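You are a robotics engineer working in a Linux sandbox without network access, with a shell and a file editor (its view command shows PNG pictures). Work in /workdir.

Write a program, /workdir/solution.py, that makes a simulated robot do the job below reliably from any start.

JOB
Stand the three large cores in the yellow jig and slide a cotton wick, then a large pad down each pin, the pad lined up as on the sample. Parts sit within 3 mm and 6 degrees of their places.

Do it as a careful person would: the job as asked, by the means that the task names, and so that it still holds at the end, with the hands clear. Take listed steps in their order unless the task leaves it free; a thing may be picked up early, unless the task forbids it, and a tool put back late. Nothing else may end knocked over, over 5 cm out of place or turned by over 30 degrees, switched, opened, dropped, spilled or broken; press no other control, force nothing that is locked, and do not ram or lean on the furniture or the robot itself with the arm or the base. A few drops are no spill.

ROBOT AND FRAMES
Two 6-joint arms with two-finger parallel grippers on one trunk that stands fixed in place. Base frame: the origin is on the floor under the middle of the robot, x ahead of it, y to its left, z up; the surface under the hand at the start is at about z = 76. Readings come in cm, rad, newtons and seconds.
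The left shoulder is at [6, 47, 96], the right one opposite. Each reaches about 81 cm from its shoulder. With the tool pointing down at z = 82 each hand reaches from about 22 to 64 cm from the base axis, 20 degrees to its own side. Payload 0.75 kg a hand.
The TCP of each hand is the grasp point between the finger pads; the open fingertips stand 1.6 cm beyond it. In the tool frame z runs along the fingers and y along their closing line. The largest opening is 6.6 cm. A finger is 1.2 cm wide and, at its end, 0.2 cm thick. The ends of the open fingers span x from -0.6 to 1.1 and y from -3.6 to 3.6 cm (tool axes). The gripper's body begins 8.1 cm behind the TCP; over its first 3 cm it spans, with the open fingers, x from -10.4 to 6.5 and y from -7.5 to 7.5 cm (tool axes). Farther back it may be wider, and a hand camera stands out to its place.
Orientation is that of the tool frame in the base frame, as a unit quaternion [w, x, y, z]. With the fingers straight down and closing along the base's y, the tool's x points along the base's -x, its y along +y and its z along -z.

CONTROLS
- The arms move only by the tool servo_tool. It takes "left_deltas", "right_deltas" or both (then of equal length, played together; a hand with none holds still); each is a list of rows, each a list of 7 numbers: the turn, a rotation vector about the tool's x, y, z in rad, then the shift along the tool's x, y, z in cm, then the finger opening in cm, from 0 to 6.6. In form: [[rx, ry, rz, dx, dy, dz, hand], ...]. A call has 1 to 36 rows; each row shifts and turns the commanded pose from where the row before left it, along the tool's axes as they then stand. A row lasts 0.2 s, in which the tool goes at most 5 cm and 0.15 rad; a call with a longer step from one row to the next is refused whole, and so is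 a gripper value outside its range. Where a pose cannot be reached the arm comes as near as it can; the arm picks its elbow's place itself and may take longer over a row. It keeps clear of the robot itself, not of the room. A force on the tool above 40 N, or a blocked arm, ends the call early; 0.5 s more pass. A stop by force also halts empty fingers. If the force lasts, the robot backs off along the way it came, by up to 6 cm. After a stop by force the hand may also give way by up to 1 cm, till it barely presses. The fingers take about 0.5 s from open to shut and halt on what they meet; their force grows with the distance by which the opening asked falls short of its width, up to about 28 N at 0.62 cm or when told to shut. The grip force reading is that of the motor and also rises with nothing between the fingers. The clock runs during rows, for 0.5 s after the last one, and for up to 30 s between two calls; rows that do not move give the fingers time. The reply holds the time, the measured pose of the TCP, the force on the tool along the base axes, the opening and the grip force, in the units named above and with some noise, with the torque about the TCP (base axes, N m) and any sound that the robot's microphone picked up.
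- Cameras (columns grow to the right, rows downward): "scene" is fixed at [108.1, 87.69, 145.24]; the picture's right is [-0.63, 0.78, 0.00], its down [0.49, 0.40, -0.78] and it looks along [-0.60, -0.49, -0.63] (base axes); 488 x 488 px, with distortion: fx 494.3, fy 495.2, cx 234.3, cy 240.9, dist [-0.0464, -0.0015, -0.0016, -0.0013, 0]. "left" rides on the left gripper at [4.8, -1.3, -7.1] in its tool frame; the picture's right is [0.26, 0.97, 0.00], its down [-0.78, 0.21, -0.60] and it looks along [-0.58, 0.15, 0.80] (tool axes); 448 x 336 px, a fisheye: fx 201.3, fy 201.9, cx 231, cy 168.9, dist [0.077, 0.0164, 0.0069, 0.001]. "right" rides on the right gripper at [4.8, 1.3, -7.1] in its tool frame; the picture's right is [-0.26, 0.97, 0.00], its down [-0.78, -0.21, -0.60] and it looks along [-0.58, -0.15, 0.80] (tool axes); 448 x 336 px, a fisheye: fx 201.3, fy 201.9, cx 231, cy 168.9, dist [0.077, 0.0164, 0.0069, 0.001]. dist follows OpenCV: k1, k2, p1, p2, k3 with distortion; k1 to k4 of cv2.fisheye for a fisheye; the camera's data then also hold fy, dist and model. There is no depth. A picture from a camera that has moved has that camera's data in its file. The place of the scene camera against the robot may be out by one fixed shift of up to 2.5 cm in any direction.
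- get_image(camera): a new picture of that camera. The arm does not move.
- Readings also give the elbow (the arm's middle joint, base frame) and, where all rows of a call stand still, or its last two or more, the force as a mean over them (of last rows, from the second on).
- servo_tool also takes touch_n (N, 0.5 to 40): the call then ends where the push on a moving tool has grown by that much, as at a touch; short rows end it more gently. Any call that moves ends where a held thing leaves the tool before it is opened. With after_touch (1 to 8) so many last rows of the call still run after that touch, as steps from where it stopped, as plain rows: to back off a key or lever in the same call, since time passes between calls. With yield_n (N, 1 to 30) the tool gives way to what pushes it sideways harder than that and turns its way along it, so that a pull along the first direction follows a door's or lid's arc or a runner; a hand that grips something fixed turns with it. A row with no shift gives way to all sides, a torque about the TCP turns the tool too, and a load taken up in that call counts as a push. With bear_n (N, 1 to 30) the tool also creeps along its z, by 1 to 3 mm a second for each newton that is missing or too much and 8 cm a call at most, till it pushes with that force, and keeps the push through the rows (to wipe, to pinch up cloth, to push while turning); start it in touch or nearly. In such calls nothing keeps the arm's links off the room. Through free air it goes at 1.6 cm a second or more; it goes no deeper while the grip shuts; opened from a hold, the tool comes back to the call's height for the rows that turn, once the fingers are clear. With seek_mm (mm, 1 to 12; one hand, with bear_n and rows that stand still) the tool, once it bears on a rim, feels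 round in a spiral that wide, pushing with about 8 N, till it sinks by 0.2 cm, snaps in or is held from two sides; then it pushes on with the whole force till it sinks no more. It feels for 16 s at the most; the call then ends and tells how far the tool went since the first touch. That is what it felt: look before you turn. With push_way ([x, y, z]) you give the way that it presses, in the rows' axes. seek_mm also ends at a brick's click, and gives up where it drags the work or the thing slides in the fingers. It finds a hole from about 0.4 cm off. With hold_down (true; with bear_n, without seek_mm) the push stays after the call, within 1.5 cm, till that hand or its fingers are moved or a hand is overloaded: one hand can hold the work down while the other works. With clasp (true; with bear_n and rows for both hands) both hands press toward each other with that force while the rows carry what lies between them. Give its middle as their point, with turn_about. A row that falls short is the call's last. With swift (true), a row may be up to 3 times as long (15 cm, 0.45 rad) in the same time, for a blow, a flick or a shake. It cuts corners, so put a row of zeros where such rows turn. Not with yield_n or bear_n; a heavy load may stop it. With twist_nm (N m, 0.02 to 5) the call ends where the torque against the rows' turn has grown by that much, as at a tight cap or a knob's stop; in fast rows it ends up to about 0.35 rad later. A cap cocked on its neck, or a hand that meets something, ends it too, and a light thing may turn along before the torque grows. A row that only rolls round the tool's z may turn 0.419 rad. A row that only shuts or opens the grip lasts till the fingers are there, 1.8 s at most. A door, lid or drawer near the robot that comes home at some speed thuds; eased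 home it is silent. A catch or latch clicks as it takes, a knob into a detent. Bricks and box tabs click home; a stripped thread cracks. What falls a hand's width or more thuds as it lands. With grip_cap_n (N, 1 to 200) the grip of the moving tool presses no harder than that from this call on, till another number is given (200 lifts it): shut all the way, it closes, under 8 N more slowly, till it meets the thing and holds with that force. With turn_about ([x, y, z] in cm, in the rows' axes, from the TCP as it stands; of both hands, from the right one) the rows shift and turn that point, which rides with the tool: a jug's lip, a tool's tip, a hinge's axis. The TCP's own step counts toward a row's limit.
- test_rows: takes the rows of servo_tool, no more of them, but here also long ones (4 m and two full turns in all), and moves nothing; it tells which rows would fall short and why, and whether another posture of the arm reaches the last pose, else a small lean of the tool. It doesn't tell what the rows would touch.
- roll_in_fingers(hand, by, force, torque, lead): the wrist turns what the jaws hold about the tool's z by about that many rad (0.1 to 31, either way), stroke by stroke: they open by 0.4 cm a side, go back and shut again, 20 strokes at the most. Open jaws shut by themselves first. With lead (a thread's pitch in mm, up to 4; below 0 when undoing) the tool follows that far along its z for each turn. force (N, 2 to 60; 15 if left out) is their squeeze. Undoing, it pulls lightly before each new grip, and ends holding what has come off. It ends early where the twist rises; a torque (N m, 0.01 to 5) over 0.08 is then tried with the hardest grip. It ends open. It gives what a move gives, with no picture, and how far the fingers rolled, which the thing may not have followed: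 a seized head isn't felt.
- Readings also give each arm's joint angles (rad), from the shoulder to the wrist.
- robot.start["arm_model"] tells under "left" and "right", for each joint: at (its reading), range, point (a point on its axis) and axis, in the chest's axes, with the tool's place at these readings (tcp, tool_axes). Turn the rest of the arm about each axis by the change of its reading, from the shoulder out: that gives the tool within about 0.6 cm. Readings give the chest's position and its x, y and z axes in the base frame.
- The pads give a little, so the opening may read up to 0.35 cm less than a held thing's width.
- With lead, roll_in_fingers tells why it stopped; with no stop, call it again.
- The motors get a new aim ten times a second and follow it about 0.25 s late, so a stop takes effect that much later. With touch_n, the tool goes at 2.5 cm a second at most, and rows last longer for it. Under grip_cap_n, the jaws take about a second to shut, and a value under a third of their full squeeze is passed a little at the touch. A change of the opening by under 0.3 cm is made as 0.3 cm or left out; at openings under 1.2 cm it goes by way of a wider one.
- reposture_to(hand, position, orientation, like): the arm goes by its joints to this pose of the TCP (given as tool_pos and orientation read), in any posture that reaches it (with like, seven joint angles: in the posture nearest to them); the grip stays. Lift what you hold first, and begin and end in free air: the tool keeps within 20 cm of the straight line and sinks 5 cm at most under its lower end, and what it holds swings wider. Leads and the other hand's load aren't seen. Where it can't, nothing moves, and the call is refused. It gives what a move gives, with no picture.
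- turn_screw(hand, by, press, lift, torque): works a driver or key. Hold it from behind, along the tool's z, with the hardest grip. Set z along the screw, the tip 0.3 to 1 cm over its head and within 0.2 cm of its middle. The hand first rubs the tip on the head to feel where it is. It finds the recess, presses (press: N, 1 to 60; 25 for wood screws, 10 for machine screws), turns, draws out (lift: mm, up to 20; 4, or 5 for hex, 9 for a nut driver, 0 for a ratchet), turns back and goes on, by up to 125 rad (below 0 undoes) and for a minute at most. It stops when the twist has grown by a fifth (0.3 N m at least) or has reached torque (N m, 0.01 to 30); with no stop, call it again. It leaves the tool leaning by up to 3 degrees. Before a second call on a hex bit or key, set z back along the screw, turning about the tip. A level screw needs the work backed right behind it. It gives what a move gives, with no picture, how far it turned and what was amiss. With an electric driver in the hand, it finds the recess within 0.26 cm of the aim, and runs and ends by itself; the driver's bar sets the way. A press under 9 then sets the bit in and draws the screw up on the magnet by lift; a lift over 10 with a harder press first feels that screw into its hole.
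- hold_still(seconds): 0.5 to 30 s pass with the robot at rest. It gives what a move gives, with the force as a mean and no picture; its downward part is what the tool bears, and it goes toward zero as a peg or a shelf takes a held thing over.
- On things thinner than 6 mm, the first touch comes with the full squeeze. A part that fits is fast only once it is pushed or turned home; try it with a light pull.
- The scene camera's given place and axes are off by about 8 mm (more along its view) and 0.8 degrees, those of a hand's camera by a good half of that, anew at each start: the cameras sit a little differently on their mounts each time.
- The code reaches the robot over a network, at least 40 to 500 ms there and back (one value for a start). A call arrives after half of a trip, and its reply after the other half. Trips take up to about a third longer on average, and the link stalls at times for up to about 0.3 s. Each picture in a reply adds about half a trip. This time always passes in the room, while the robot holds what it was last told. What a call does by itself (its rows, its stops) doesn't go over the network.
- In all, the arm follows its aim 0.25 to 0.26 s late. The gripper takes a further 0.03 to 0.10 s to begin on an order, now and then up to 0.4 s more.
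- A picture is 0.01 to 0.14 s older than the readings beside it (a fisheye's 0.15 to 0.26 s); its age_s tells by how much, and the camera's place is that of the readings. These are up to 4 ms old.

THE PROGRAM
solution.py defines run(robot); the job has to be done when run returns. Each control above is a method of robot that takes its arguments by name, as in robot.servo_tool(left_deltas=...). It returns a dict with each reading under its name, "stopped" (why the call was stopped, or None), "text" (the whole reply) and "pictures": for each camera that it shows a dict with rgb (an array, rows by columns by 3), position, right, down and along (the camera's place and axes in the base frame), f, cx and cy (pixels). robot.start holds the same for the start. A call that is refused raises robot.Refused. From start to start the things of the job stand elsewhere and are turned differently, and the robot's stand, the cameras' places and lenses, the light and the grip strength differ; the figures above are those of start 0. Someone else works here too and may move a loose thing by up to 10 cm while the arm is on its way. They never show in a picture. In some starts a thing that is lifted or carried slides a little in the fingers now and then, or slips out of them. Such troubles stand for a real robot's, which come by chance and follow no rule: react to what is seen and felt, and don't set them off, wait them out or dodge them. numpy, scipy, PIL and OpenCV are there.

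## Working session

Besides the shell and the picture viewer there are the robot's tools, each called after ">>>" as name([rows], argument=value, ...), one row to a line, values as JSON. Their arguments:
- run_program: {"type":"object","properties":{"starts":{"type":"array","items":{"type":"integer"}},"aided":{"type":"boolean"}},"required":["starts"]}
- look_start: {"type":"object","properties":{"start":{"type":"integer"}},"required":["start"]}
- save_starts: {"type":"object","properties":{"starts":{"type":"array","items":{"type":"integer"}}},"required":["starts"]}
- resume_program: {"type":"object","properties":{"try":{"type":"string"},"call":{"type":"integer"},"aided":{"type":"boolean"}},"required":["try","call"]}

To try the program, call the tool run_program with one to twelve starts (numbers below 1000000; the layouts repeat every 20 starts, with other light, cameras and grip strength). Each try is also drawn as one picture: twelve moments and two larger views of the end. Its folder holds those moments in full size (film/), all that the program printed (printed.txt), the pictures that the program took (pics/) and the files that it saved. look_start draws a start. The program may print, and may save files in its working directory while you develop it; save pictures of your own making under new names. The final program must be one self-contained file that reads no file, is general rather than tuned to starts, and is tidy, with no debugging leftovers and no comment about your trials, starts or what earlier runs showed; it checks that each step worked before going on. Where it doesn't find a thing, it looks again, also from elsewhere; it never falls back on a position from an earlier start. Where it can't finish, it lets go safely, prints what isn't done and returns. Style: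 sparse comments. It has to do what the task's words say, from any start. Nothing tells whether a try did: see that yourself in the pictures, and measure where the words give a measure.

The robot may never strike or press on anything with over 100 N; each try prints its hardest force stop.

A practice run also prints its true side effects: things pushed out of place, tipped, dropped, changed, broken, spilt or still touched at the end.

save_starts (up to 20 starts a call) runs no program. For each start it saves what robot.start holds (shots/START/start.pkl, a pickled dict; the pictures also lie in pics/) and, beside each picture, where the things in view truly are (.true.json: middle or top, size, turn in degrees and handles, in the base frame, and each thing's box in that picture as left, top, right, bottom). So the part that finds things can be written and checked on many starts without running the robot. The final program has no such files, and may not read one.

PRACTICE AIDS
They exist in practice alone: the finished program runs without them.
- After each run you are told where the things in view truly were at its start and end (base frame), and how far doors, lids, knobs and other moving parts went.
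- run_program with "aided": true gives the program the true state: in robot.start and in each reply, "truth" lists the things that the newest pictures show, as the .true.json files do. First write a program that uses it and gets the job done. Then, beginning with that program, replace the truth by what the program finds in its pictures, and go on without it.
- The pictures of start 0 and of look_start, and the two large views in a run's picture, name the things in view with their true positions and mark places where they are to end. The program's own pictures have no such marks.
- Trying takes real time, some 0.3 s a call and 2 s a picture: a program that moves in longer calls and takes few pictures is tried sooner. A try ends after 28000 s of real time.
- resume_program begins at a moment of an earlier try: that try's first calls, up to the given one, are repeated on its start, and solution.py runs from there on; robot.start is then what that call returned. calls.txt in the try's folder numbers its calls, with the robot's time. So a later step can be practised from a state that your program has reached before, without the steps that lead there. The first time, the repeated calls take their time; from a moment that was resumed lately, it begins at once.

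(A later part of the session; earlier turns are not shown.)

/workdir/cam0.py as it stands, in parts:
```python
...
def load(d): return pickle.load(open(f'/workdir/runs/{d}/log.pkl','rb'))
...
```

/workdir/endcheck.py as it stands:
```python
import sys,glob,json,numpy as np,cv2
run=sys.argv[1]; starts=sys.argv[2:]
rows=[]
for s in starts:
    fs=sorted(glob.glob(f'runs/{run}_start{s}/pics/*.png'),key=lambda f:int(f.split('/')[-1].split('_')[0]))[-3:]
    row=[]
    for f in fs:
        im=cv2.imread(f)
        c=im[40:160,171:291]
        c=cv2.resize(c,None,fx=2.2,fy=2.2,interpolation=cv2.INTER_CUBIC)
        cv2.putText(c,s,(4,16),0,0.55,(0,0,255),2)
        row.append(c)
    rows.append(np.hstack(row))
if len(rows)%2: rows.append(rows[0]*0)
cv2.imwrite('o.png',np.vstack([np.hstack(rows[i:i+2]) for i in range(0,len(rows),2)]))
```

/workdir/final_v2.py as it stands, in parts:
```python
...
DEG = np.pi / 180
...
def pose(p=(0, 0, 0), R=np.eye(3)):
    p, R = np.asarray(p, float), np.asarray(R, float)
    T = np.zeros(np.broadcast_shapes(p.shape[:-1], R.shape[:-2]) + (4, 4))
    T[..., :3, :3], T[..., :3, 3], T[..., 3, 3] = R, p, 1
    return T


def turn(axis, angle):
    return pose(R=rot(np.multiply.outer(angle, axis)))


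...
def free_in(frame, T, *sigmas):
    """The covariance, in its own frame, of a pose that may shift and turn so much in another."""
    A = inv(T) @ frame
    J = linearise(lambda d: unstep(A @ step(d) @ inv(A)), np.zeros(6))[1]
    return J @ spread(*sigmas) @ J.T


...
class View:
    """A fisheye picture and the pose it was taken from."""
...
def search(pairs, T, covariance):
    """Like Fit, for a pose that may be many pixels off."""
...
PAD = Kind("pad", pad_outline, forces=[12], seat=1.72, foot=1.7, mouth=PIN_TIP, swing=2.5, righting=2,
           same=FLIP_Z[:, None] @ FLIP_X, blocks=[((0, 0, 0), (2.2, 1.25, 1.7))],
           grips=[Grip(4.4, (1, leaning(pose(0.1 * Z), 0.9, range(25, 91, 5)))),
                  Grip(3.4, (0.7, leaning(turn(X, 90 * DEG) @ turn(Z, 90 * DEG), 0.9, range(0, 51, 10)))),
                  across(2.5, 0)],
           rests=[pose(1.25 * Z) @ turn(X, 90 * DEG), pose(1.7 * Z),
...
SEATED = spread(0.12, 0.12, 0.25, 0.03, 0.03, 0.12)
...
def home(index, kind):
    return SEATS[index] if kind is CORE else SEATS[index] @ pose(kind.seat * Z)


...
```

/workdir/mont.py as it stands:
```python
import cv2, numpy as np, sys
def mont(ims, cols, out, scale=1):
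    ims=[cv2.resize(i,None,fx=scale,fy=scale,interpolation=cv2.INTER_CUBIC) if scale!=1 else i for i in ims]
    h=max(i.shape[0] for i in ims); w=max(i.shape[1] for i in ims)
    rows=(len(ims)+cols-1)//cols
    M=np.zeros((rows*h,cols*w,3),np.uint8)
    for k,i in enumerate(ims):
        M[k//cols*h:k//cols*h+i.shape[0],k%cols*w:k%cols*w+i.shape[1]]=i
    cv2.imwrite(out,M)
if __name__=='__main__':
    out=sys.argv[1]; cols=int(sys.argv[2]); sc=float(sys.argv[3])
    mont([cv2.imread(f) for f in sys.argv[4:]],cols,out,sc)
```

```bash
cd /workdir; export OMP_NUM_THREADS=1; cat > padyaw.py <<'E'
import sys,glob,json,numpy as np,cv2
from final_v2 import *
run,s,x,y,first=sys.argv[1],sys.argv[2],float(sys.argv[3]),float(sys.argv[4]),int(sys.argv[5])
fs=sorted(glob.glob(f'runs/{run}_start{s}/pics/*.png'),key=lambda f:int(f.split('/')[-1].split('_')[0]))
for f in fs:
    n=int(f.split('/')[-1].split('_')[0])
    if n<first or 'scene' in f: continue
    j=json.load(open(f[:-3]+'json')); j['rgb']=cv2.imread(f)[...,::-1]
    T=pose(np.array(j['position'])-(x,y,76),np.column_stack([j['right'],j['down'],j['along']]))
    v=View(j,T)
    if norm(T[:3,3]-(0,0,6))>26: continue
    best=None
    fit=search([(v,station_outline)],np.eye(4),free_in(T,np.eye(4),[0.7]*3,[0.05]*3))
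    v.T=inv(fit.T)@T
    out=[]
    for i in range(3):
        g=home(i,PAD)
        fits=[search([(v,pad_outline)],g@turn(Z,a*DEG),SEATED) for a in (0,)]
        p=max(fits,key=lambda p:p.support)
        d=inv(g)@p.T
        out.append('%6.1f (%.2f,%3d)'%(np.degrees(np.arctan2(d[1,0],d[0,0])),p.support,p.count) if p.support>0.7 else ' '*17)
    print(f.split('/')[-1][:-4].ljust(10),'jig %.2f'%fit.support,'slope %2.0f'%np.degrees(np.arcsin(-v.T[2,2])),*out,sep=' | ',flush=True)
E
(timeout 550 python3 padyaw.py 031 50 48.5 -2 300 > o1.txt &  timeout 550 python3 padyaw.py 031 55 53.5 8 335 > o2.txt; wait); cat o1.txt; echo; cat o2.txt
```

```text
311_right  | jig 0.86 | slope -7 |    2.3 (0.89, 64) |                   |                  
313_right  | jig 0.86 | slope 46 |    8.0 (0.85, 87) |                   |                  
315_right  | jig 0.89 | slope 35 |                   |                   |                  
317_right  | jig 0.81 | slope 35 |    6.4 (0.71, 83) |                   |                  
323_right  | jig 0.70 | slope 36 |    6.8 (0.85, 72) |                   |                  
334_right  | jig 0.85 | slope 33 |    1.8 (0.75, 83) |                   |                  
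336_right  | jig 0.85 | slope 37 |   -0.2 (0.77, 84) |                   |                  
338_right  | jig 0.63 | slope 24 |                   |                   |                  
340_right  | jig 0.47 | slope 25 |                   |                   |                  
343_right  | jig 0.40 | slope 26 |                   |                   |                  
350_right  | jig 0.59 | slope 24 |                   |                   |                  
355_right  | jig 0.72 | slope 26 |    0.7 (0.85, 17) |                   |                  
358_left   | jig 0.65 | slope 28 |                   |                   |                  
360_left   | jig 0.56 | slope 28 |                   |                   |                  
362_left   | jig 0.43 | slope 28 |                   |                   |                  
366_left   | jig 0.41 | slope 27 |                   |                   |                  
369_left   | jig 0.46 | slope 61 |                   |                   |                  
371_left   | jig 0.47 | slope 60 |                   |                   |                  
376_left   | jig 0.33 | slope 61 |                   |                   |                  
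378_left   | jig 0.32 | slope 61 |                   |                   |                  
387_left   | jig 0.44 | slope 61 |    1.0 (0.73, 74) |                   |   -1.8 (0.73, 74)
389_left   | jig 0.67 | slope 78 |                   |                   |   -1.6 (0.73, 86)
392_right  | jig 0.90 | slope 33 |    0.2 (0.91, 33) |                   |                  
394_right  | jig 0.95 | slope 35 |                   |                   |                  
397_right  | jig 0.20 | slope 37 |                   |                   |                  
403_right  | jig 0.13 | slope 31 |                   |                   |                  
411_right  | jig 0.84 | slope  9 |    1.0 (0.87, 39) |                   |                  
413_right  | jig 0.84 | slope 10 |                   |                   |                  
415_right  | jig 0.84 | slope 10 |                   |                   |                  
422_right  | jig 1.00 | slope 10 |                   |                   |                  
427_right  | jig 0.40 | slope 78 |                   |                   |                  
429_right  | jig 0.44 | slope 78 |                   |                   |                  
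434_right  | jig 0.21 | slope 78 |                   |                   |                  
436_right  | jig 0.23 | slope 79 |                   |                   |                  
448_right  | jig 0.45 | slope 78 |    3.6 (0.78, 87) |    0.2 (0.88, 85) |   -4.6 (0.77, 86)
450_right  | jig 0.76 | slope 79 |    4.5 (0.80, 87) |   -1.6 (0.79, 87) |   -3.9 (0.71, 86)
454_right  | jig 0.86 | slope 63 |    0.7 (0.86, 86) |    3.2 (0.93, 60) |                  
456_right  | jig 0.68 | slope 62 |    2.2 (0.83, 86) |    2.4 (0.91, 46) |                  
461_right  | jig 0.66 | slope 62 |    0.5 (0.74, 86) |    2.2 (0.86, 43) |                  
468_right  | jig 0.72 | slope 63 |    0.2 (0.79, 86) |    3.3 (0.95, 58) |                  
470_right  | jig 0.81 | slope 56 |    1.4 (0.82, 87) |    3.4 (0.79, 71) |                  
472_right  | jig 0.66 | slope 61 |   -0.7 (0.92, 87) |    3.3 (0.89, 87) |   -3.5 (0.77, 79)
474_right  | jig 0.66 | slope 79 |    0.8 (0.78, 83) |    1.9 (0.76, 62) |   -3.1 (0.90, 84)

338_left   | jig 0.65 | slope  4 |                   |    1.5 (0.78, 64) |                  
340_left   | jig 0.77 | slope 41 |                   |   -1.1 (0.81, 83) |                  
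344_right  | jig 0.83 | slope 13 |                   |                   |                  
346_right  | jig 0.80 | slope 13 |                   |                   |                  
349_right  | jig 0.73 | slope 14 |                   |                   |                  
353_right  | jig 0.51 | slope 14 |                   |                   |                  
362_left   | jig 0.67 | slope 74 |                   |                   |                  
364_left   | jig 0.33 | slope 74 |                   |                   |                  
366_left   | jig 0.23 | slope 72 |                   |                   |                  
369_left   | jig 0.44 | slope 75 |                   |                   |                  
372_left   | jig 0.71 | slope -9 |                   |    0.9 (0.93, 55) |                  
375_left   | jig 0.40 | slope -10 |                   |   -4.2 (1.00, 38) |                  
379_left   | jig 0.35 | slope -10 |                   |    1.7 (0.95, 42) |                  
381_left   | jig 0.68 | slope -11 |                   |    1.6 (0.92, 64) |                  
389_left   | jig 0.81 | slope -11 |                   |                   |   -1.3 (0.84, 58)
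391_left   | jig 0.84 | slope 52 |                   |   -0.4 (0.92, 37) |   -3.2 (0.82, 87)
395_left   | jig 0.68 | slope 35 |                   |                   |   -0.7 (0.81, 83)
397_left   | jig 0.67 | slope 34 |                   |                   |   -0.6 (0.81, 72)
400_left   | jig 0.64 | slope 34 |                   |                   |   -0.2 (0.83, 72)
411_left   | jig 0.68 | slope 34 |                   |                   |   -0.7 (0.82, 84)
413_left   | jig 0.66 | slope 37 |                   |   -0.0 (0.75, 71) |   -0.7 (0.93, 84)
421_right  | jig 0.19 | slope  4 |                   |                   |                  
431_right  | jig 1.00 | slope  4 |                   |                   |                  
436_right  | jig 0.85 | slope  1 |                   |                   |                  
445_right  | jig 0.33 | slope 13 |                   |                   |                  
448_right  | jig 0.27 | slope 17 |                   |                   |                  
451_right  | jig 0.68 | slope 69 |                   |                   |                  
453_right  | jig 0.69 | slope 69 |                   |                   |                  
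458_right  | jig 0.42 | slope 69 |                   |                   |                  
460_right  | jig 0.35 | slope 67 |                   |                   |                  
472_right  | jig 0.57 | slope 69 |   -1.7 (0.85, 85) |   -0.6 (0.71, 87) |                  
474_right  | jig 0.63 | slope 66 |   -1.3 (0.89, 87) |   -2.1 (0.70, 87) |                  
476_right  | jig 0.74 | slope 74 |                   |    1.3 (0.80, 86) |   -4.6 (0.82, 87)
479_right  | jig 0.57 | slope 66 |    2.5 (0.91, 86) |    1.7 (0.89, 85) |   -4.1 (0.90, 87)
482_left   | jig 0.86 | slope 72 |                   |   -2.3 (0.83, 70) |   -2.6 (0.90, 87)
484_left   | jig 0.76 | slope 71 |                   |   -1.5 (0.82, 67) |   -1.4 (0.83, 87)
490_left   | jig 0.72 | slope 73 |                   |   -1.9 (0.89, 57) |   -1.7 (0.82, 87)
499_left   | jig 0.77 | slope 73 |                   |   -2.4 (0.85, 73) |    1.0 (0.82, 87)
501_left   | jig 0.69 | slope 79 |    0.8 (0.84, 83) |    0.5 (0.85, 61) |    0.8 (0.76, 83)
503_left   | jig 0.69 | slope 73 |   -0.6 (0.83, 65) |   -1.3 (0.83, 86) |    2.0 (0.87, 87)
505_left   | jig 0.85 | slope 67 |                   |   -2.6 (0.91, 54) |   -1.1 (0.84, 87)
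```

>>> run_program(starts=[60,61,62,63,64,65,66,67,68,69])

```text
start 60: the program ran to its end; ended at 910 s after 454 calls; force stops 0; side effects: none; picture: runs/032_start60/film.png
truly, at the start (base frame, cm): large core middle [41.8, 23.7, 77.3], turned 79.0 degrees; cotton wick middle [43.0, -2.9, 77.8], turned -90.0 degrees; large pad middle [36.9, -2.2, 77.2], turned 14.0 degrees; large core middle [44.8, 16.7, 77.3], turned 91.0 degrees; cotton wick middle [43.0, -6.5, 77.8], turned -90.0 degrees; large pad middle [39.3, -18.3, 77.2], turned -23.0 degrees; large core middle [43.4, 8.5, 77.3], turned 95.0 degrees; cotton wick middle [43.0, -10.1, 77.8], turned -90.0 degrees; large pad middle [34.9, 6.8, 77.2], turned 95.0 degrees; bench scale tare button middle [62.4, 16.5, 77.9], slid to -0.0 (shut 0.0, open 0.2); batch card middle [66.0, 2.0, 76.1], turned -86.0 degrees; bench scale middle [71.0, 22.0, 76.9], turned -90.0 degrees; vaporiser core middle [65.8, 41.3, 77.2], turned -86.0 degrees
truly, at the end (base frame, cm): large core middle [53.5, -2.1, 81.2], turned 90.0 degrees; cotton wick middle [53.5, 4.7, 83.1], turned -138.0 degrees; large pad middle [53.4, -8.6, 83.0], turned 90.0 degrees; large core middle [53.5, -8.6, 81.2], turned 90.0 degrees; cotton wick middle [53.5, -2.1, 83.1], turned -25.0 degrees; large pad middle [53.5, -2.1, 83.0], turned 89.0 degrees; large core middle [53.5, 4.6, 81.2], turned 90.0 degrees; large pad middle [53.5, 4.7, 83.0], turned -92.0 degrees; vaporiser core middle [67.5, 45.9, 77.2], turned 78.0 degrees; vaporiser core middle [66.3, 55.1, 77.2], turned 97.0 degrees; vaporiser core middle [65.8, 41.3, 77.2], turned -86.0 degrees; vaporiser core middle [65.6, 50.3, 77.2], turned 82.0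 degrees
truly, parts that move: bench scale tare button slides from 0 (shut) to 2 (open) mm: -0 at the start, -0 to -0 on the way, -0 at the end
Setback: the core does not go in.
Done: each of the three cores stands in the jig with its wick and its pad.

start 61: the program ran to its end; ended at 782 s after 364 calls; force stops 0; side effects: none; picture: runs/032_start61/film.png
truly, at the start (base frame, cm): large core middle [48.2, 27.3, 77.3], turned 113.0 degrees; cotton wick middle [38.0, -2.9, 77.8], turned -90.0 degrees; large pad middle [37.3, 2.4, 77.2], turned 16.0 degrees; large core middle [36.1, 15.8, 77.3], turned 93.0 degrees; cotton wick middle [38.0, -6.5, 77.8], turned -90.0 degrees; large pad middle [59.4, -19.2, 77.2], turned 100.0 degrees; large core middle [36.3, 8.3, 77.3], turned 89.0 degrees; cotton wick middle [38.0, -10.1, 77.8], turned -90.0 degrees; large pad middle [41.3, -24.0, 77.2], turned 1.0 degrees; bench scale tare button middle [57.4, 16.5, 77.9], slid to -0.0 (shut 0.0, open 0.2); bench scale middle [66.0, 22.0, 76.9], turned -90.0 degrees; batch card middle [61.0, 2.0, 76.1], turned -86.0 degrees; vaporiser core middle [60.7, 41.3, 77.2], turned -86.0 degrees; vaporiser core middle [62.5, 45.9, 77.2], turned 78.0 degrees
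truly, at the end (base frame, cm): large core middle [48.5, 4.6, 81.2], turned 90.0 degrees; cotton wick middle [48.5, 4.6, 83.1], turned -1.0 degrees; large pad middle [48.5, 4.6, 83.0], turned -90.0 degrees; large core middle [48.5, -2.0, 81.2], turned 90.0 degrees; cotton wick middle [48.5, -2.0, 83.1], turned 1.0 degrees; large pad middle [48.5, -2.0, 83.0], turned -89.0 degrees; large core middle [48.5, -8.6, 81.2], turned 90.0 degrees; cotton wick middle [48.5, -8.6, 83.1], turned 3.0 degrees; large pad middle [48.5, -8.6, 83.0], turned 93.0 degrees; vaporiser core middle [62.5, 45.9, 77.2], turned 78.0 degrees; vaporiser core middle [61.3, 55.1, 77.2], turned 97.0 degrees; vaporiser core middle [60.7, 41.3, 77.2], turned -86.0 degrees; vaporiser core middle [60.5, 50.3, 77.2], turned 82.0 degrees; bench scale tare button middle [57.4, 16.5, 77.9], slid to -0.0 (shut 0.0, open 0.2); core tray middle [68.5, 48.5, 78.1], turned -90.0 degrees
truly, parts that move: bench scale tare button slides from 0 (shut) to 2 (open) mm: -0 at the start, -0 to -0 on the way, -0 at the end
Done: each of the three cores stands in the jig with its wick and its pad.

start 62: the program ran to its end; ended at 897 s after 413 calls; force stops 0; side effects: none; picture: runs/032_start62/film.png
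truly, at the start (base frame, cm): large core middle [35.4, 17.0, 77.3], turned 73.0 degrees; cotton wick middle [33.0, -12.9, 77.8], turned -90.0 degrees; large pad middle [31.9, -7.9, 77.2], turned -154.0 degrees; large core middle [31.6, 7.3, 77.3], turned 86.0 degrees; cotton wick middle [33.0, -16.5, 77.8], turned -90.0 degrees; large pad middle [51.1, -28.0, 77.2], turned -40.0 degrees; large core middle [34.2, -1.2, 77.3], turned 99.0 degrees; cotton wick middle [33.0, -20.1, 77.8], turned -90.0 degrees; large pad middle [27.1, -28.9, 77.2], turned 51.0 degrees; bench scale tare button middle [52.4, 6.5, 77.9], slid to -0.0 (shut 0.0, open 0.2); batch card middle [56.0, -8.0, 76.1], turned -86.0 degrees; bench scale middle [61.0, 12.0, 76.9], turned -90.0 degrees; rubber stamp middle [68.0, -8.0, 79.9], turned -90.0 degrees; vaporiser core middle [55.8, 31.3, 77.2], turned -86.0 degrees; ink pad middle [68.5, -20.0, 76.8], turned -90.0 degrees; vaporiser core middle [57.5, 35.9, 77.2], turned 78.0 degrees
truly, at the end (base frame, cm): large core middle [43.5, -5.4, 81.2], turned 90.0 degrees; cotton wick middle [43.5, -5.4, 83.1], turned 3.0 degrees; large pad middle [43.5, -11.9, 83.0], turned -88.0 degrees; large core middle [43.5, -12.0, 81.2], turned 90.0 degrees; cotton wick middle [43.5, -11.9, 83.1], turned 2.0 degrees; large pad middle [43.5, -5.4, 83.0], turned 92.0 degrees; large core middle [43.5, -18.6, 81.2], turned 90.0 degrees; large pad middle [43.5, -18.5, 83.0], turned 91.0 degrees; vaporiser core middle [56.3, 45.1, 77.2], turned 97.0 degrees; vaporiser core middle [57.5, 35.9, 77.2], turned 78.0 degrees; vaporiser core middle [55.6, 40.3, 77.2], turned 82.0 degrees; vaporiser core middle [55.8, 31.3, 77.2], turned -86.0 degrees; core tray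 middle [63.5, 38.5, 78.1], turned -90.0 degrees; finished core middle [65.9, 44.1, 77.3], turned 104.0 degrees; finished core middle [66.7, 38.2, 77.3], turned 81.0 degrees; fitted pad middle [67.4, 44.6, 77.3], turned 104.0 degrees
truly, parts that move: bench scale tare button slides from 0 (shut) to 2 (open) mm: -0 at the start, -0 to -0 on the way, -0 at the end
Setback: a pad does not sit right yet.
Done: each of the three cores stands in the jig with its wick and its pad.

start 63: the program ran to its end; ended at 836 s after 391 calls; force stops 0; side effects: none; picture: runs/032_start63/film.png
truly, at the start (base frame, cm): large core middle [43.1, 29.3, 77.3], turned 83.0 degrees; cotton wick middle [38.0, -2.9, 77.8], turned -90.0 degrees; large pad middle [42.9, -19.4, 77.2], turned 56.0 degrees; large core middle [38.2, 18.5, 77.3], turned 79.0 degrees; cotton wick middle [38.0, -6.5, 77.8], turned -90.0 degrees; large pad middle [46.2, -26.2, 77.2], turned 76.0 degrees; large core middle [40.1, 9.0, 77.3], turned 80.0 degrees; cotton wick middle [38.0, -10.1, 77.8], turned -90.0 degrees; large pad middle [37.0, -27.9, 77.2], turned -14.0 degrees; bench scale tare button middle [57.4, 16.5, 77.9], slid to -0.0 (shut 0.0, open 0.2); batch card middle [61.0, 2.0, 76.1], turned -86.0 degrees; bench scale middle [66.0, 22.0, 76.9], turned -90.0 degrees
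truly, at the end (base frame, cm): large core middle [48.5, 4.6, 81.2], turned 90.0 degrees; cotton wick middle [48.5, 4.6, 83.1], turned 1.0 degrees; large pad middle [48.5, -2.1, 83.0], turned -90.0 degrees; large core middle [48.5, -2.0, 81.2], turned 90.0 degrees; cotton wick middle [48.5, -2.0, 83.1], turned 0.0 degrees; large pad middle [48.4, -8.6, 83.0], turned 89.0 degrees; large core middle [48.5, -8.6, 81.2], turned 90.0 degrees; large pad middle [48.5, 4.6, 83.0], turned 90.0 degrees; vaporiser core middle [62.5, 45.9, 77.2], turned 78.0 degrees; vaporiser core middle [61.3, 55.1, 77.2], turned 97.0 degrees; vaporiser core middle [60.8, 41.3, 77.2], turned -86.0 degrees; vaporiser core middle [60.6, 50.3, 77.2], turned 82.0 degrees; bench scale tare button middle [57.4, 16.5, 77.9], slid to -0.0 (shut 0.0, open 0.2); core tray middle [68.5, 48.5, 78.1], turned -90.0 degrees
truly, parts that move: bench scale tare button slides from 0 (shut) to 2 (open) mm: -0 at the start, -0 to -0 on the way, -0 at the end
Done: each of the three cores stands in the jig with its wick and its pad.

start 64: the program ran to its end; ended at 832 s after 359 calls; force stops 0; side effects: none; picture: runs/032_start64/film.png
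truly, at the start (base frame, cm): large core middle [35.2, 22.2, 77.3], turned 91.0 degrees; cotton wick middle [38.0, -2.9, 77.8], turned -90.0 degrees; large pad middle [55.6, -19.3, 77.2], turned -63.0 degrees; large core middle [39.3, 15.3, 77.3], turned 83.0 degrees; cotton wick middle [38.0, -6.5, 77.8], turned -90.0 degrees; large pad middle [37.4, -23.6, 77.2], turned 97.0 degrees; large core middle [39.0, 3.3, 77.3], turned 79.0 degrees; cotton wick middle [38.0, -10.1, 77.8], turned -90.0 degrees; large pad middle [45.8, -14.8, 77.3], turned 79.0 degrees; bench scale tare button middle [57.4, 16.5, 77.9], slid to -0.0 (shut 0.0, open 0.2); batch card middle [61.0, 2.0, 76.1], turned -86.0 degrees; bench scale middle [66.0, 22.0, 76.9], turned -90.0 degrees
truly, at the end (base frame, cm): large core middle [48.5, 4.6, 81.2], turned 90.0 degrees; cotton wick middle [48.5, 4.6, 83.1], turned -3.0 degrees; large pad middle [48.6, -2.0, 83.0], turned 89.0 degrees; large core middle [48.5, -2.0, 81.2], turned 90.0 degrees; cotton wick middle [48.6, -2.0, 83.1], turned -2.0 degrees; large pad middle [48.5, -8.7, 83.0], turned 91.0 degrees; large core middle [48.5, -8.6, 81.2], turned 90.0 degrees; cotton wick middle [48.5, -8.6, 83.1], turned 15.0 degrees; large pad middle [48.5, 4.6, 83.0], turned -92.0 degrees; vaporiser core middle [62.5, 45.9, 77.2], turned 78.0 degrees; vaporiser core middle [61.3, 55.1, 77.2], turned 97.0 degrees; vaporiser core middle [60.8, 41.3, 77.2], turned -86.0 degrees; vaporiser core middle [60.6, 50.3, 77.2], turned 82.0 degrees; bench scale tare button middle [57.4, 16.5, 77.9], slid to -0.0 (shut 0.0, open 0.2); core tray middle [68.5, 48.5, 78.1], turned -90.0 degrees
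truly, parts that move: bench scale tare button slides from 0 (shut) to 2 (open) mm: -0 at the start, -0 to -0 on the way, -0 at the end
Setback: a core is not where it was.
Done: each of the three cores stands in the jig with its wick and its pad.

start 65: the program ran to its end; ended at 839 s after 354 calls; force stops 0; side effects: none; picture: runs/032_start65/film.png
truly, at the start (base frame, cm): large core middle [36.6, 39.4, 77.3], turned 116.0 degrees; cotton wick middle [33.0, 7.1, 77.8], turned -90.0 degrees; large pad middle [27.6, -7.7, 77.2], turned 76.0 degrees; large core middle [31.0, 26.1, 77.3], turned 80.0 degrees; cotton wick middle [33.0, 3.5, 77.8], turned -90.0 degrees; large pad middle [27.6, -17.2, 77.2], turned 121.0 degrees; large core middle [34.1, 17.8, 77.3], turned 76.0 degrees; cotton wick middle [33.0, -0.1, 77.8], turned -90.0 degrees; large pad middle [38.2, -13.5, 77.2], turned 177.0 degrees; bench scale tare button middle [52.4, 26.5, 77.9], slid to -0.0 (shut 0.0, open 0.2); bench scale middle [61.0, 32.0, 76.9], turned -90.0 degrees; batch card middle [56.0, 12.0, 76.1], turned -86.0 degrees; vaporiser core middle [55.7, 51.3, 77.2], turned -86.0 degrees; vaporiser core middle [57.5, 55.9, 77.2], turned 78.0 degrees; rubber stamp middle [68.0, 12.0, 79.9], turned -90.0 degrees; sponge middle [68.0, -14.0, 77.6]
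truly, at the end (base frame, cm): large core middle [43.5, 8.0, 81.2], turned 90.0 degrees; cotton wick middle [43.5, 14.6, 83.1], turned 112.0 degrees; large pad middle [43.5, 14.6, 83.0], turned 90.0 degrees; large core middle [43.5, 1.4, 81.2], turned 90.0 degrees; cotton wick middle [43.4, 8.0, 83.1], turned 160.0 degrees; large pad middle [43.4, 8.0, 83.0], turned 88.0 degrees; large core middle [43.5, 14.6, 81.2], turned 90.0 degrees; large pad middle [43.5, 1.4, 83.0], turned -90.0 degrees; bench scale tare button middle [52.4, 26.5, 77.9], slid to -0.0 (shut 0.0, open 0.2); vaporiser core middle [55.7, 51.3, 77.2], turned -86.0 degrees; vaporiser core middle [57.5, 55.9, 77.2], turned 78.0 degrees; bench scale middle [61.0, 32.0, 76.9], turned -90.0 degrees; vaporiser core middle [55.5, 60.3, 77.2], turned 82.0 degrees; vaporiser core middle [56.3, 65.1, 77.2], turned 97.0 degrees; core tray middle [63.5, 58.5, 78.1], turned -90.0 degrees; finished core middle [66.7, 58.2, 77.3], turned 81.0 degrees
truly, parts that move: bench scale tare button slides from 0 (shut) to 2 (open) mm: -0 at the start, -0 to -0 on the way, -0 at the end
Done: each of the three cores stands in the jig with its wick and its pad.

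start 66: the program ran to its end; ended at 863 s after 389 calls; force stops 0; side effects: none; picture: runs/032_start66/film.png
truly, at the start (base frame, cm): large core middle [38.6, 26.3, 77.3], turned 87.0 degrees; cotton wick middle [33.0, -2.9, 77.8], turned -90.0 degrees; large pad middle [35.7, -22.3, 77.2], turned 74.0 degrees; large core middle [30.9, 18.3, 77.3], turned 76.0 degrees; cotton wick middle [33.0, -6.5, 77.8], turned -90.0 degrees; large pad middle [27.4, -1.0, 77.2], turned 69.0 degrees; large core middle [32.6, 6.8, 77.3], turned 84.0 degrees; cotton wick middle [33.0, -10.1, 77.8], turned -90.0 degrees; large pad middle [58.3, -21.8, 77.2], turned -92.0 degrees; bench scale tare button middle [52.4, 16.5, 77.9], slid to -0.0 (shut 0.0, open 0.2); batch card middle [56.0, 2.0, 76.1], turned -86.0 degrees; bench scale middle [61.0, 22.0, 76.9], turned -90.0 degrees; rubber stamp middle [68.0, 2.0, 79.9], turned -90.0 degrees
truly, at the end (base frame, cm): large core middle [43.5, -2.0, 81.2], turned 90.0 degrees; cotton wick middle [43.5, 4.6, 83.1], turned 6.0 degrees; large pad middle [43.5, -8.5, 83.0], turned 92.0 degrees; large core middle [43.5, -8.6, 81.2], turned 90.0 degrees; large pad middle [43.5, -1.9, 83.0], turned 91.0 degrees; large core middle [43.5, 4.6, 81.2], turned 90.0 degrees; large pad middle [43.5, 4.6, 83.0], turned 89.0 degrees; vaporiser core middle [57.5, 45.9, 77.2], turned 78.0 degrees; vaporiser core middle [55.8, 41.3, 77.2], turned -86.0 degrees; vaporiser core middle [56.3, 55.1, 77.2], turned 97.0 degrees; vaporiser core middle [55.6, 50.3, 77.2], turned 82.0 degrees; core tray middle [63.5, 48.5, 78.1], turned -90.0 degrees; bench scale tare button middle [52.4, 16.5, 77.9], slid to -0.0 (shut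 0.0, open 0.2); finished core middle [66.7, 48.2, 77.3], turned 81.0 degrees; finished core middle [65.9, 54.1, 77.3], turned 104.0 degrees; bench scale middle [61.0, 22.0, 76.9], turned -90.0 degrees
truly, parts that move: bench scale tare button slides from 0 (shut) to 2 (open) mm: -0 at the start, -0 to -0 on the way, -0 at the end
Setback: a core is not where it was.
Done: each of the three cores stands in the jig with its wick and its pad.

start 67: the program ran to its end; ended at 700 s after 326 calls; force stops 0; side effects: none; picture: runs/032_start67/film.png
truly, at the start (base frame, cm): large core middle [36.6, 19.1, 77.3], turned 116.0 degrees; cotton wick middle [38.0, -7.9, 77.8], turned -90.0 degrees; large pad middle [31.8, -6.4, 77.2], turned -147.0 degrees; large core middle [34.8, 9.9, 77.3], turned 79.0 degrees; cotton wick middle [38.0, -11.5, 77.8], turned -90.0 degrees; large pad middle [41.6, -21.2, 77.2], turned 33.0 degrees; large core middle [38.6, 0.6, 77.3], turned 95.0 degrees; cotton wick middle [38.0, -15.1, 77.8], turned -90.0 degrees; large pad middle [50.0, -20.9, 77.2], turned 2.0 degrees; bench scale tare button middle [57.4, 11.5, 77.9], slid to -0.0 (shut 0.0, open 0.2); batch card middle [61.0, -3.0, 76.1], turned -86.0 degrees; bench scale middle [66.0, 17.0, 76.9], turned -90.0 degrees; rubber stamp middle [73.0, -3.0, 79.9], turned -90.0 degrees
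truly, at the end (base frame, cm): large core middle [48.5, -0.4, 81.2], turned 90.0 degrees; large pad middle [48.5, -0.5, 83.0], turned -89.0 degrees; large core middle [48.5, -7.0, 81.2], turned 90.0 degrees; large pad middle [48.6, -6.9, 83.0], turned 88.0 degrees; large core middle [48.5, -13.6, 81.2], turned 90.0 degrees; large pad middle [48.5, -13.6, 83.0], turned 92.0 degrees; vaporiser core middle [61.3, 50.1, 77.2], turned 97.0 degrees; vaporiser core middle [62.5, 40.9, 77.2], turned 78.0 degrees; vaporiser core middle [60.5, 45.3, 77.2], turned 82.0 degrees; vaporiser core middle [60.7, 36.3, 77.2], turned -86.0 degrees; core tray middle [68.5, 43.5, 78.1], turned -90.0 degrees
truly, parts that move: bench scale tare button slides from 0 (shut) to 2 (open) mm: -0 at the start, -0 to -0 on the way, -0 at the end
Done: each of the three cores stands in the jig with its wick and its pad.

start 68: the program ran to its end; ended at 747 s after 341 calls; force stops 0; side effects: none; picture: runs/032_start68/film.png
truly, at the start (base frame, cm): large core middle [40.7, 27.7, 77.3], turned 116.0 degrees; cotton wick middle [33.0, -2.9, 77.8], turned -90.0 degrees; large pad middle [51.2, -27.7, 77.2], turned 1.0 degrees; large core middle [32.8, 16.4, 77.3], turned 69.0 degrees; cotton wick middle [33.0, -6.5, 77.8], turned -90.0 degrees; large pad middle [36.0, -23.7, 77.2], turned 19.0 degrees; large core middle [29.5, 5.4, 77.3], turned 89.0 degrees; cotton wick middle [33.0, -10.1, 77.8], turned -90.0 degrees; large pad middle [49.1, -20.2, 77.2], turned -156.0 degrees; batch card middle [56.0, 2.0, 76.1], turned -86.0 degrees; ink pad middle [68.5, -10.0, 76.8], turned -90.0 degrees; sponge middle [68.0, -24.0, 77.6]; bench scale tare button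 middle [52.4, 16.5, 77.9], slid to -0.0 (shut 0.0, open 0.2); rubber stamp middle [68.0, 2.0, 79.9], turned -90.0 degrees
truly, at the end (base frame, cm): large core middle [43.5, 4.5, 81.2], turned 90.0 degrees; cotton wick middle [43.5, 4.5, 83.1], turned 159.0 degrees; large pad middle [43.5, -1.9, 83.0], turned 91.0 degrees; large core middle [43.5, -2.0, 81.2], turned 90.0 degrees; large pad middle [43.4, -8.7, 83.0], turned 91.0 degrees; large core middle [43.5, -8.7, 81.2], turned 90.0 degrees; large pad middle [43.5, 4.5, 83.0], turned -91.0 degrees; vaporiser core middle [57.5, 45.9, 77.2], turned 78.0 degrees; vaporiser core middle [55.8, 41.3, 77.2], turned -86.0 degrees; vaporiser core middle [56.3, 55.1, 77.2], turned 97.0 degrees; vaporiser core middle [55.6, 50.3, 77.2], turned 82.0 degrees; core tray middle [63.5, 48.5, 78.1], turned -90.0 degrees; finished core middle [66.7, 48.2, 77.3], turned 81.0 degrees; bench scale tare button middle [52.4, 16.5, 77.9], slid to -0.0 (shut 0.0, open 0.2); finished core middle [65.9, 54.1, 77.3], turned 104.0 degrees; bench scale middle [61.0, 22.0, 76.9], turned -90.0 degrees
truly, parts that move: bench scale tare button slides from 0 (shut) to 2 (open) mm: -0 at the start, -0 to -0 on the way, -0 at the end
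Setback: a pad has shifted on its pin.
Done: each of the three cores stands in the jig with its wick and its pad.

start 69: the program ran to its end; ended at 776 s after 369 calls; force stops 0; side effects: none; picture: runs/032_start69/film.png
truly, at the start (base frame, cm): large core middle [48.4, 31.6, 77.3], turned 126.0 degrees; cotton wick middle [38.0, 2.1, 77.8], turned -90.0 degrees; large pad middle [37.3, -20.3, 77.2], turned 35.0 degrees; large core middle [40.9, 22.1, 77.3], turned 85.0 degrees; cotton wick middle [38.0, -1.5, 77.8], turned -90.0 degrees; large pad middle [40.6, -13.2, 77.2], turned -39.0 degrees; large core middle [37.6, 7.1, 77.3], turned 99.0 degrees; cotton wick middle [38.0, -5.1, 77.8], turned -90.0 degrees; large pad middle [49.9, -13.7, 77.2], turned -91.0 degrees; bench scale tare button middle [57.4, 21.5, 77.9], slid to -0.0 (shut 0.0, open 0.2); batch card middle [61.0, 7.0, 76.1], turned -86.0 degrees; sponge middle [73.0, -19.0, 77.6]; ink pad middle [73.5, -5.0, 76.8], turned -90.0 degrees
truly, at the end (base frame, cm): large core middle [48.5, 9.6, 81.2], turned 90.0 degrees; large pad middle [48.5, 3.0, 83.0], turned 92.0 degrees; large core middle [48.5, 3.0, 81.2], turned 90.0 degrees; cotton wick middle [48.5, 9.6, 83.1], turned -1.0 degrees; large pad middle [48.5, 9.6, 83.0], turned -90.0 degrees; large core middle [48.5, -3.6, 81.2], turned 90.0 degrees; large pad middle [48.5, -3.6, 83.0], turned 90.0 degrees; vaporiser core middle [62.5, 50.9, 77.2], turned 78.0 degrees; vaporiser core middle [60.7, 46.3, 77.2], turned -86.0 degrees; vaporiser core middle [61.3, 60.1, 77.2], turned 97.0 degrees; vaporiser core middle [60.5, 55.3, 77.2], turned 82.0 degrees; bench scale tare button middle [57.4,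 21.5, 77.9], slid to -0.0 (shut 0.0, open 0.2)
truly, parts that move: bench scale tare button slides from 0 (shut) to 2 (open) mm: -0 at the start, -0 to -0 on the way, -0 at the end
Done: each of the three cores stands in the jig with its wick and its pad.
```

```bash
cd /workdir; export OMP_NUM_THREADS=1; python3 endcheck.py 032 60 61 62 63 64 65 66 67 68 69; ls runs/032_start60/pics/*.png | sed 's/.*\///; s/.png//' | head -75 | tr '\n' ' '; echo; cat runs/032_start60/printed.txt; for s in 60 61 62 63 64 65 66 67 68 69; do cmp solution.py runs/032_start$s/solution.py; done; cmp solution.py runs/031_start50/solution.py && echo identical
```

```text
000_left 000_right 000_scene 004_left 006_left 009_left 011_left 014_left 016_left 022_right 024_right 027_right 030_right 033_right 035_right 039_left 042_left 044_left 048_left 052_left 054_left 058_left 064_left 067_left 069_left 071_left 077_left 082_left 086_right 088_right 091_right 094_right 098_right 100_right 103_right 109_right 113_left 115_left 117_left 122_left 128_left 131_right 134_right 136_right 139_right 143_right 145_right 148_right 153_right 155_right 157_right 161_right 164_right 169_right 175_right 180_right 182_right 185_right 190_right 192_right 195_right 200_right 202_right 207_right 214_right 219_right 221_right 223_right 225_right 229_right 232_right 234_right 237_right 243_right 245_right 
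Setback: the core does not go in.
Done: each of the three cores stands in the jig with its wick and its pad.
identical
```

View /workdir/o.png

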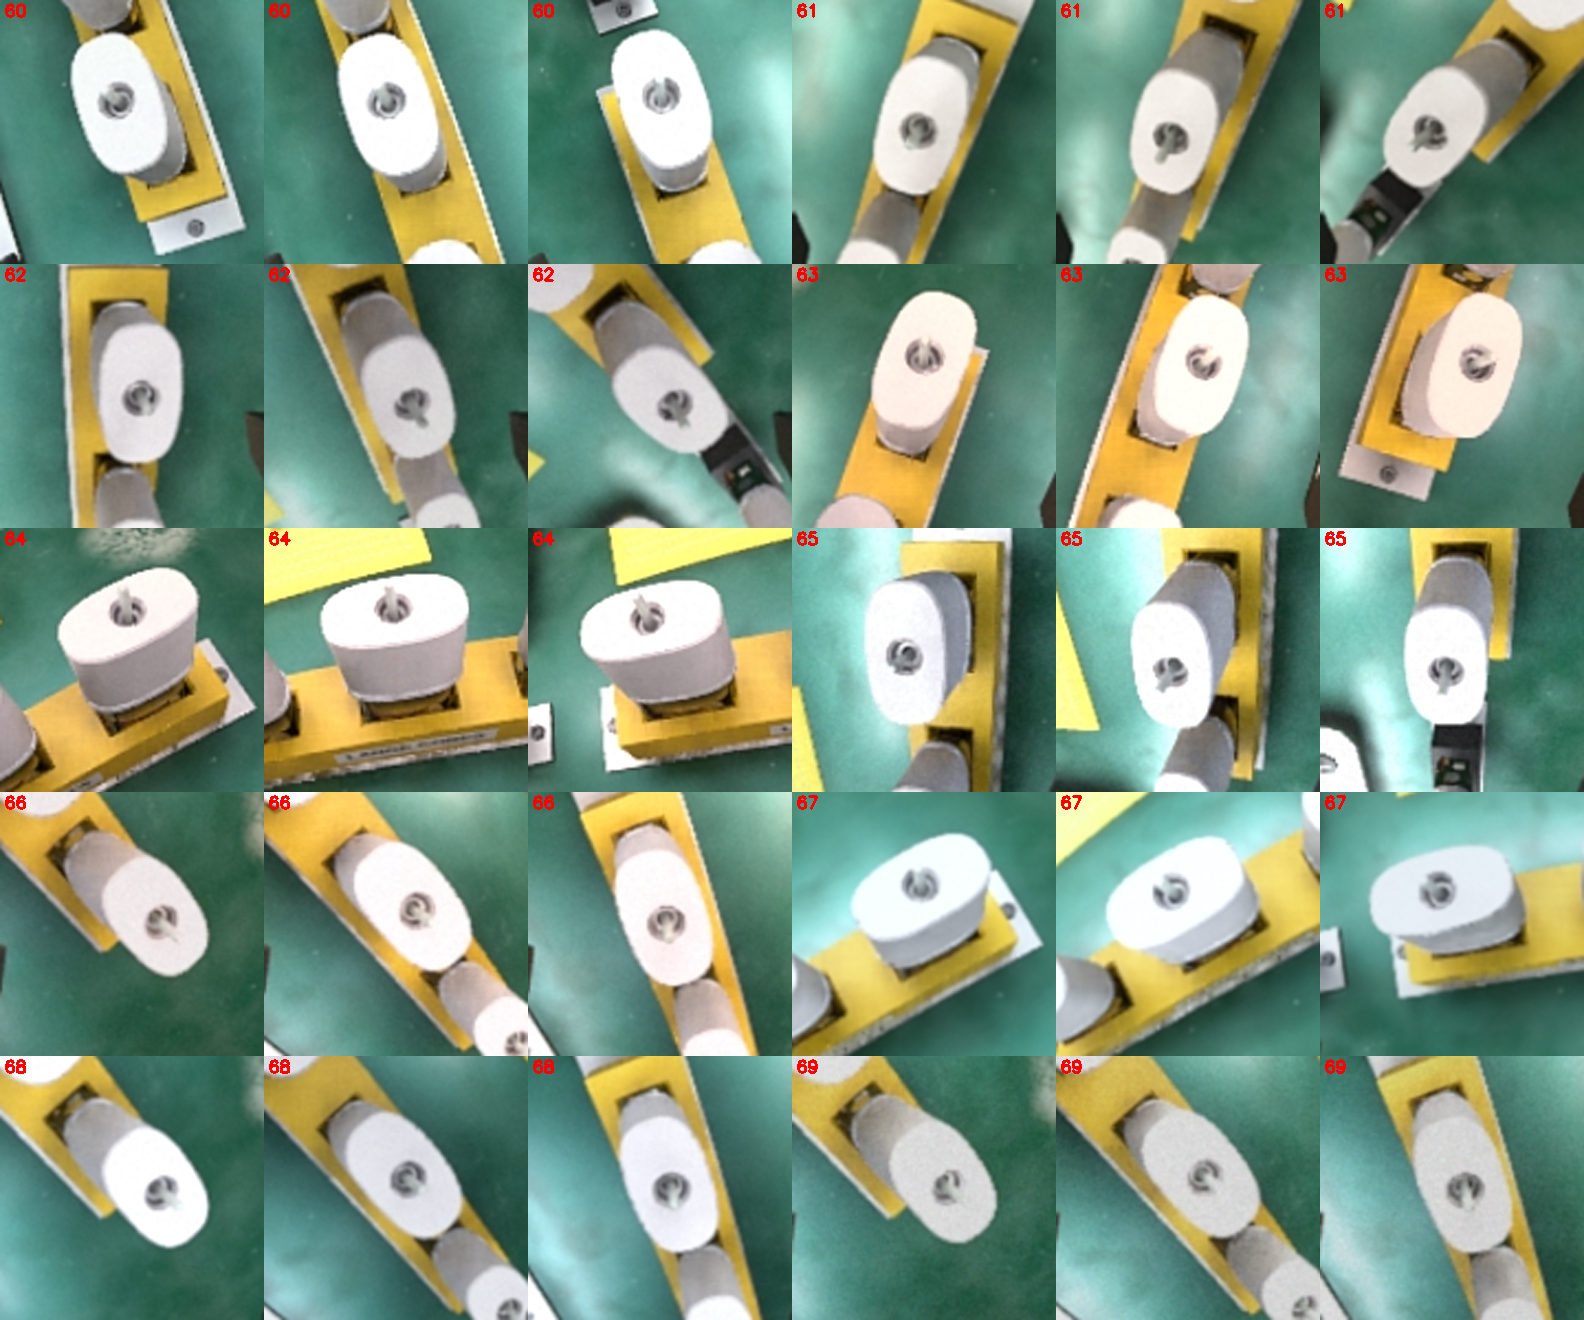

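View /workdir/runs/032_start60/film.png

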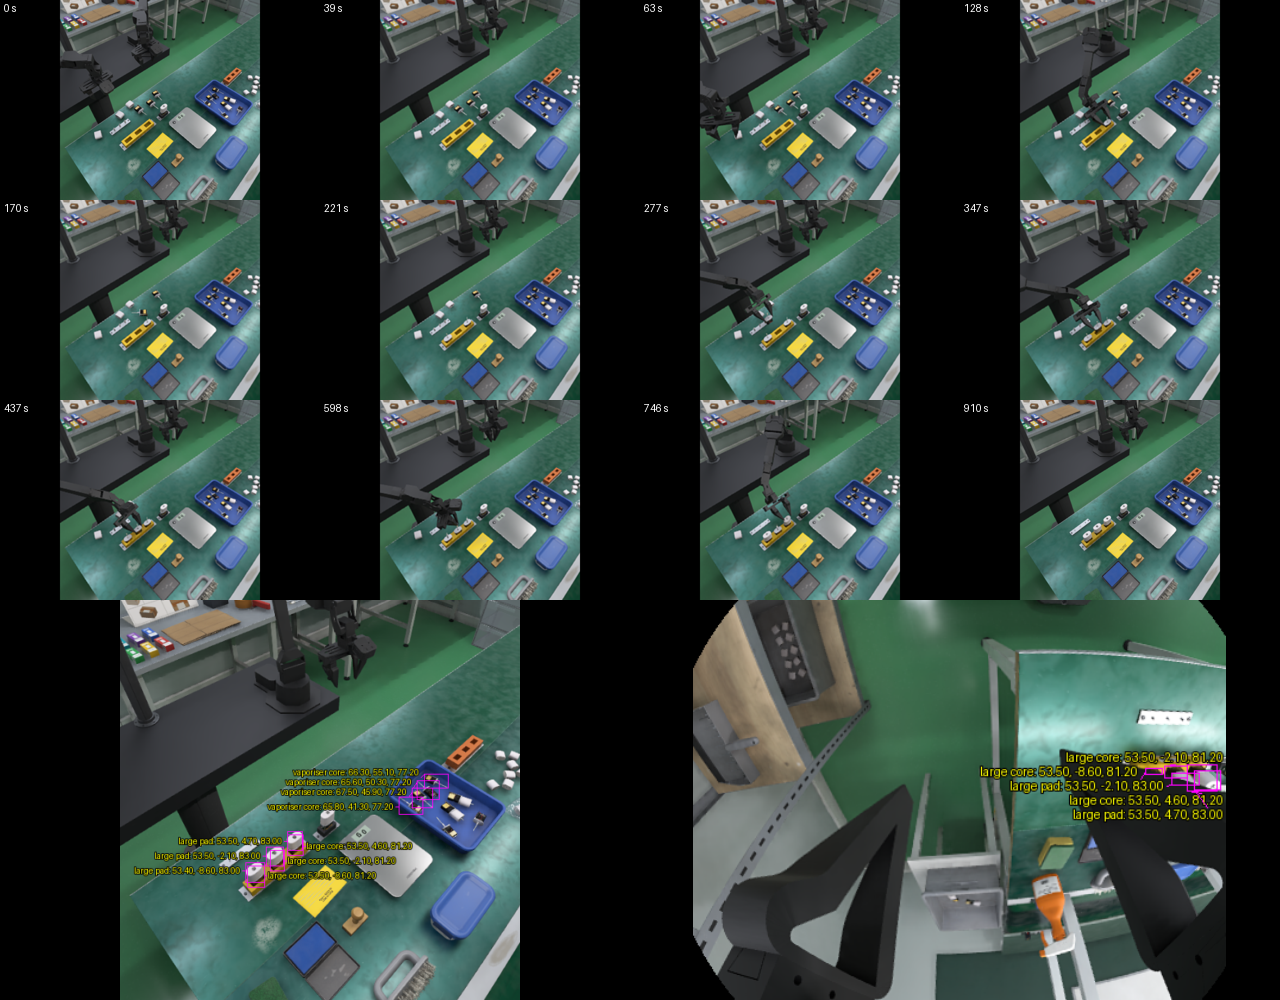

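```bash
cd /workdir; export OMP_NUM_THREADS=1; p=runs/032_start60/pics; python3 mont.py o.png 4 0.8 $p/139_right.png $p/143_right.png $p/148_right.png $p/153_right.png $p/161_right.png $p/169_right.png $p/180_right.png $p/190_right.png $p/200_right.png $p/207_right.png $p/214_right.png $p/219_right.png $p/225_right.png $p/229_right.png $p/237_right.png $p/243_right.png; q=runs/031_start53/pics; python3 mont.py o53.png 6 0.58 $(ls $q/*.png | tail -78 | head -42); ls $q/*.png | tail -78 | head -42 | sed 's/.*\///; s/.png//' | tr '\n' ' '
```

```text
237_left 239_left 241_left 246_left 249_left 251_left 255_left 262_left 265_right 267_right 269_right 274_right 278_right 280_right 283_right 285_right 302_right 305_right 307_right 309_right 316_right 319_right 321_right 323_right 330_right 334_right 336_right 340_right 342_right 350_right 354_left 356_left 361_left 370_left 374_right 376_right 378_right 384_right 385_right 389_right 391_right 393_right 
```

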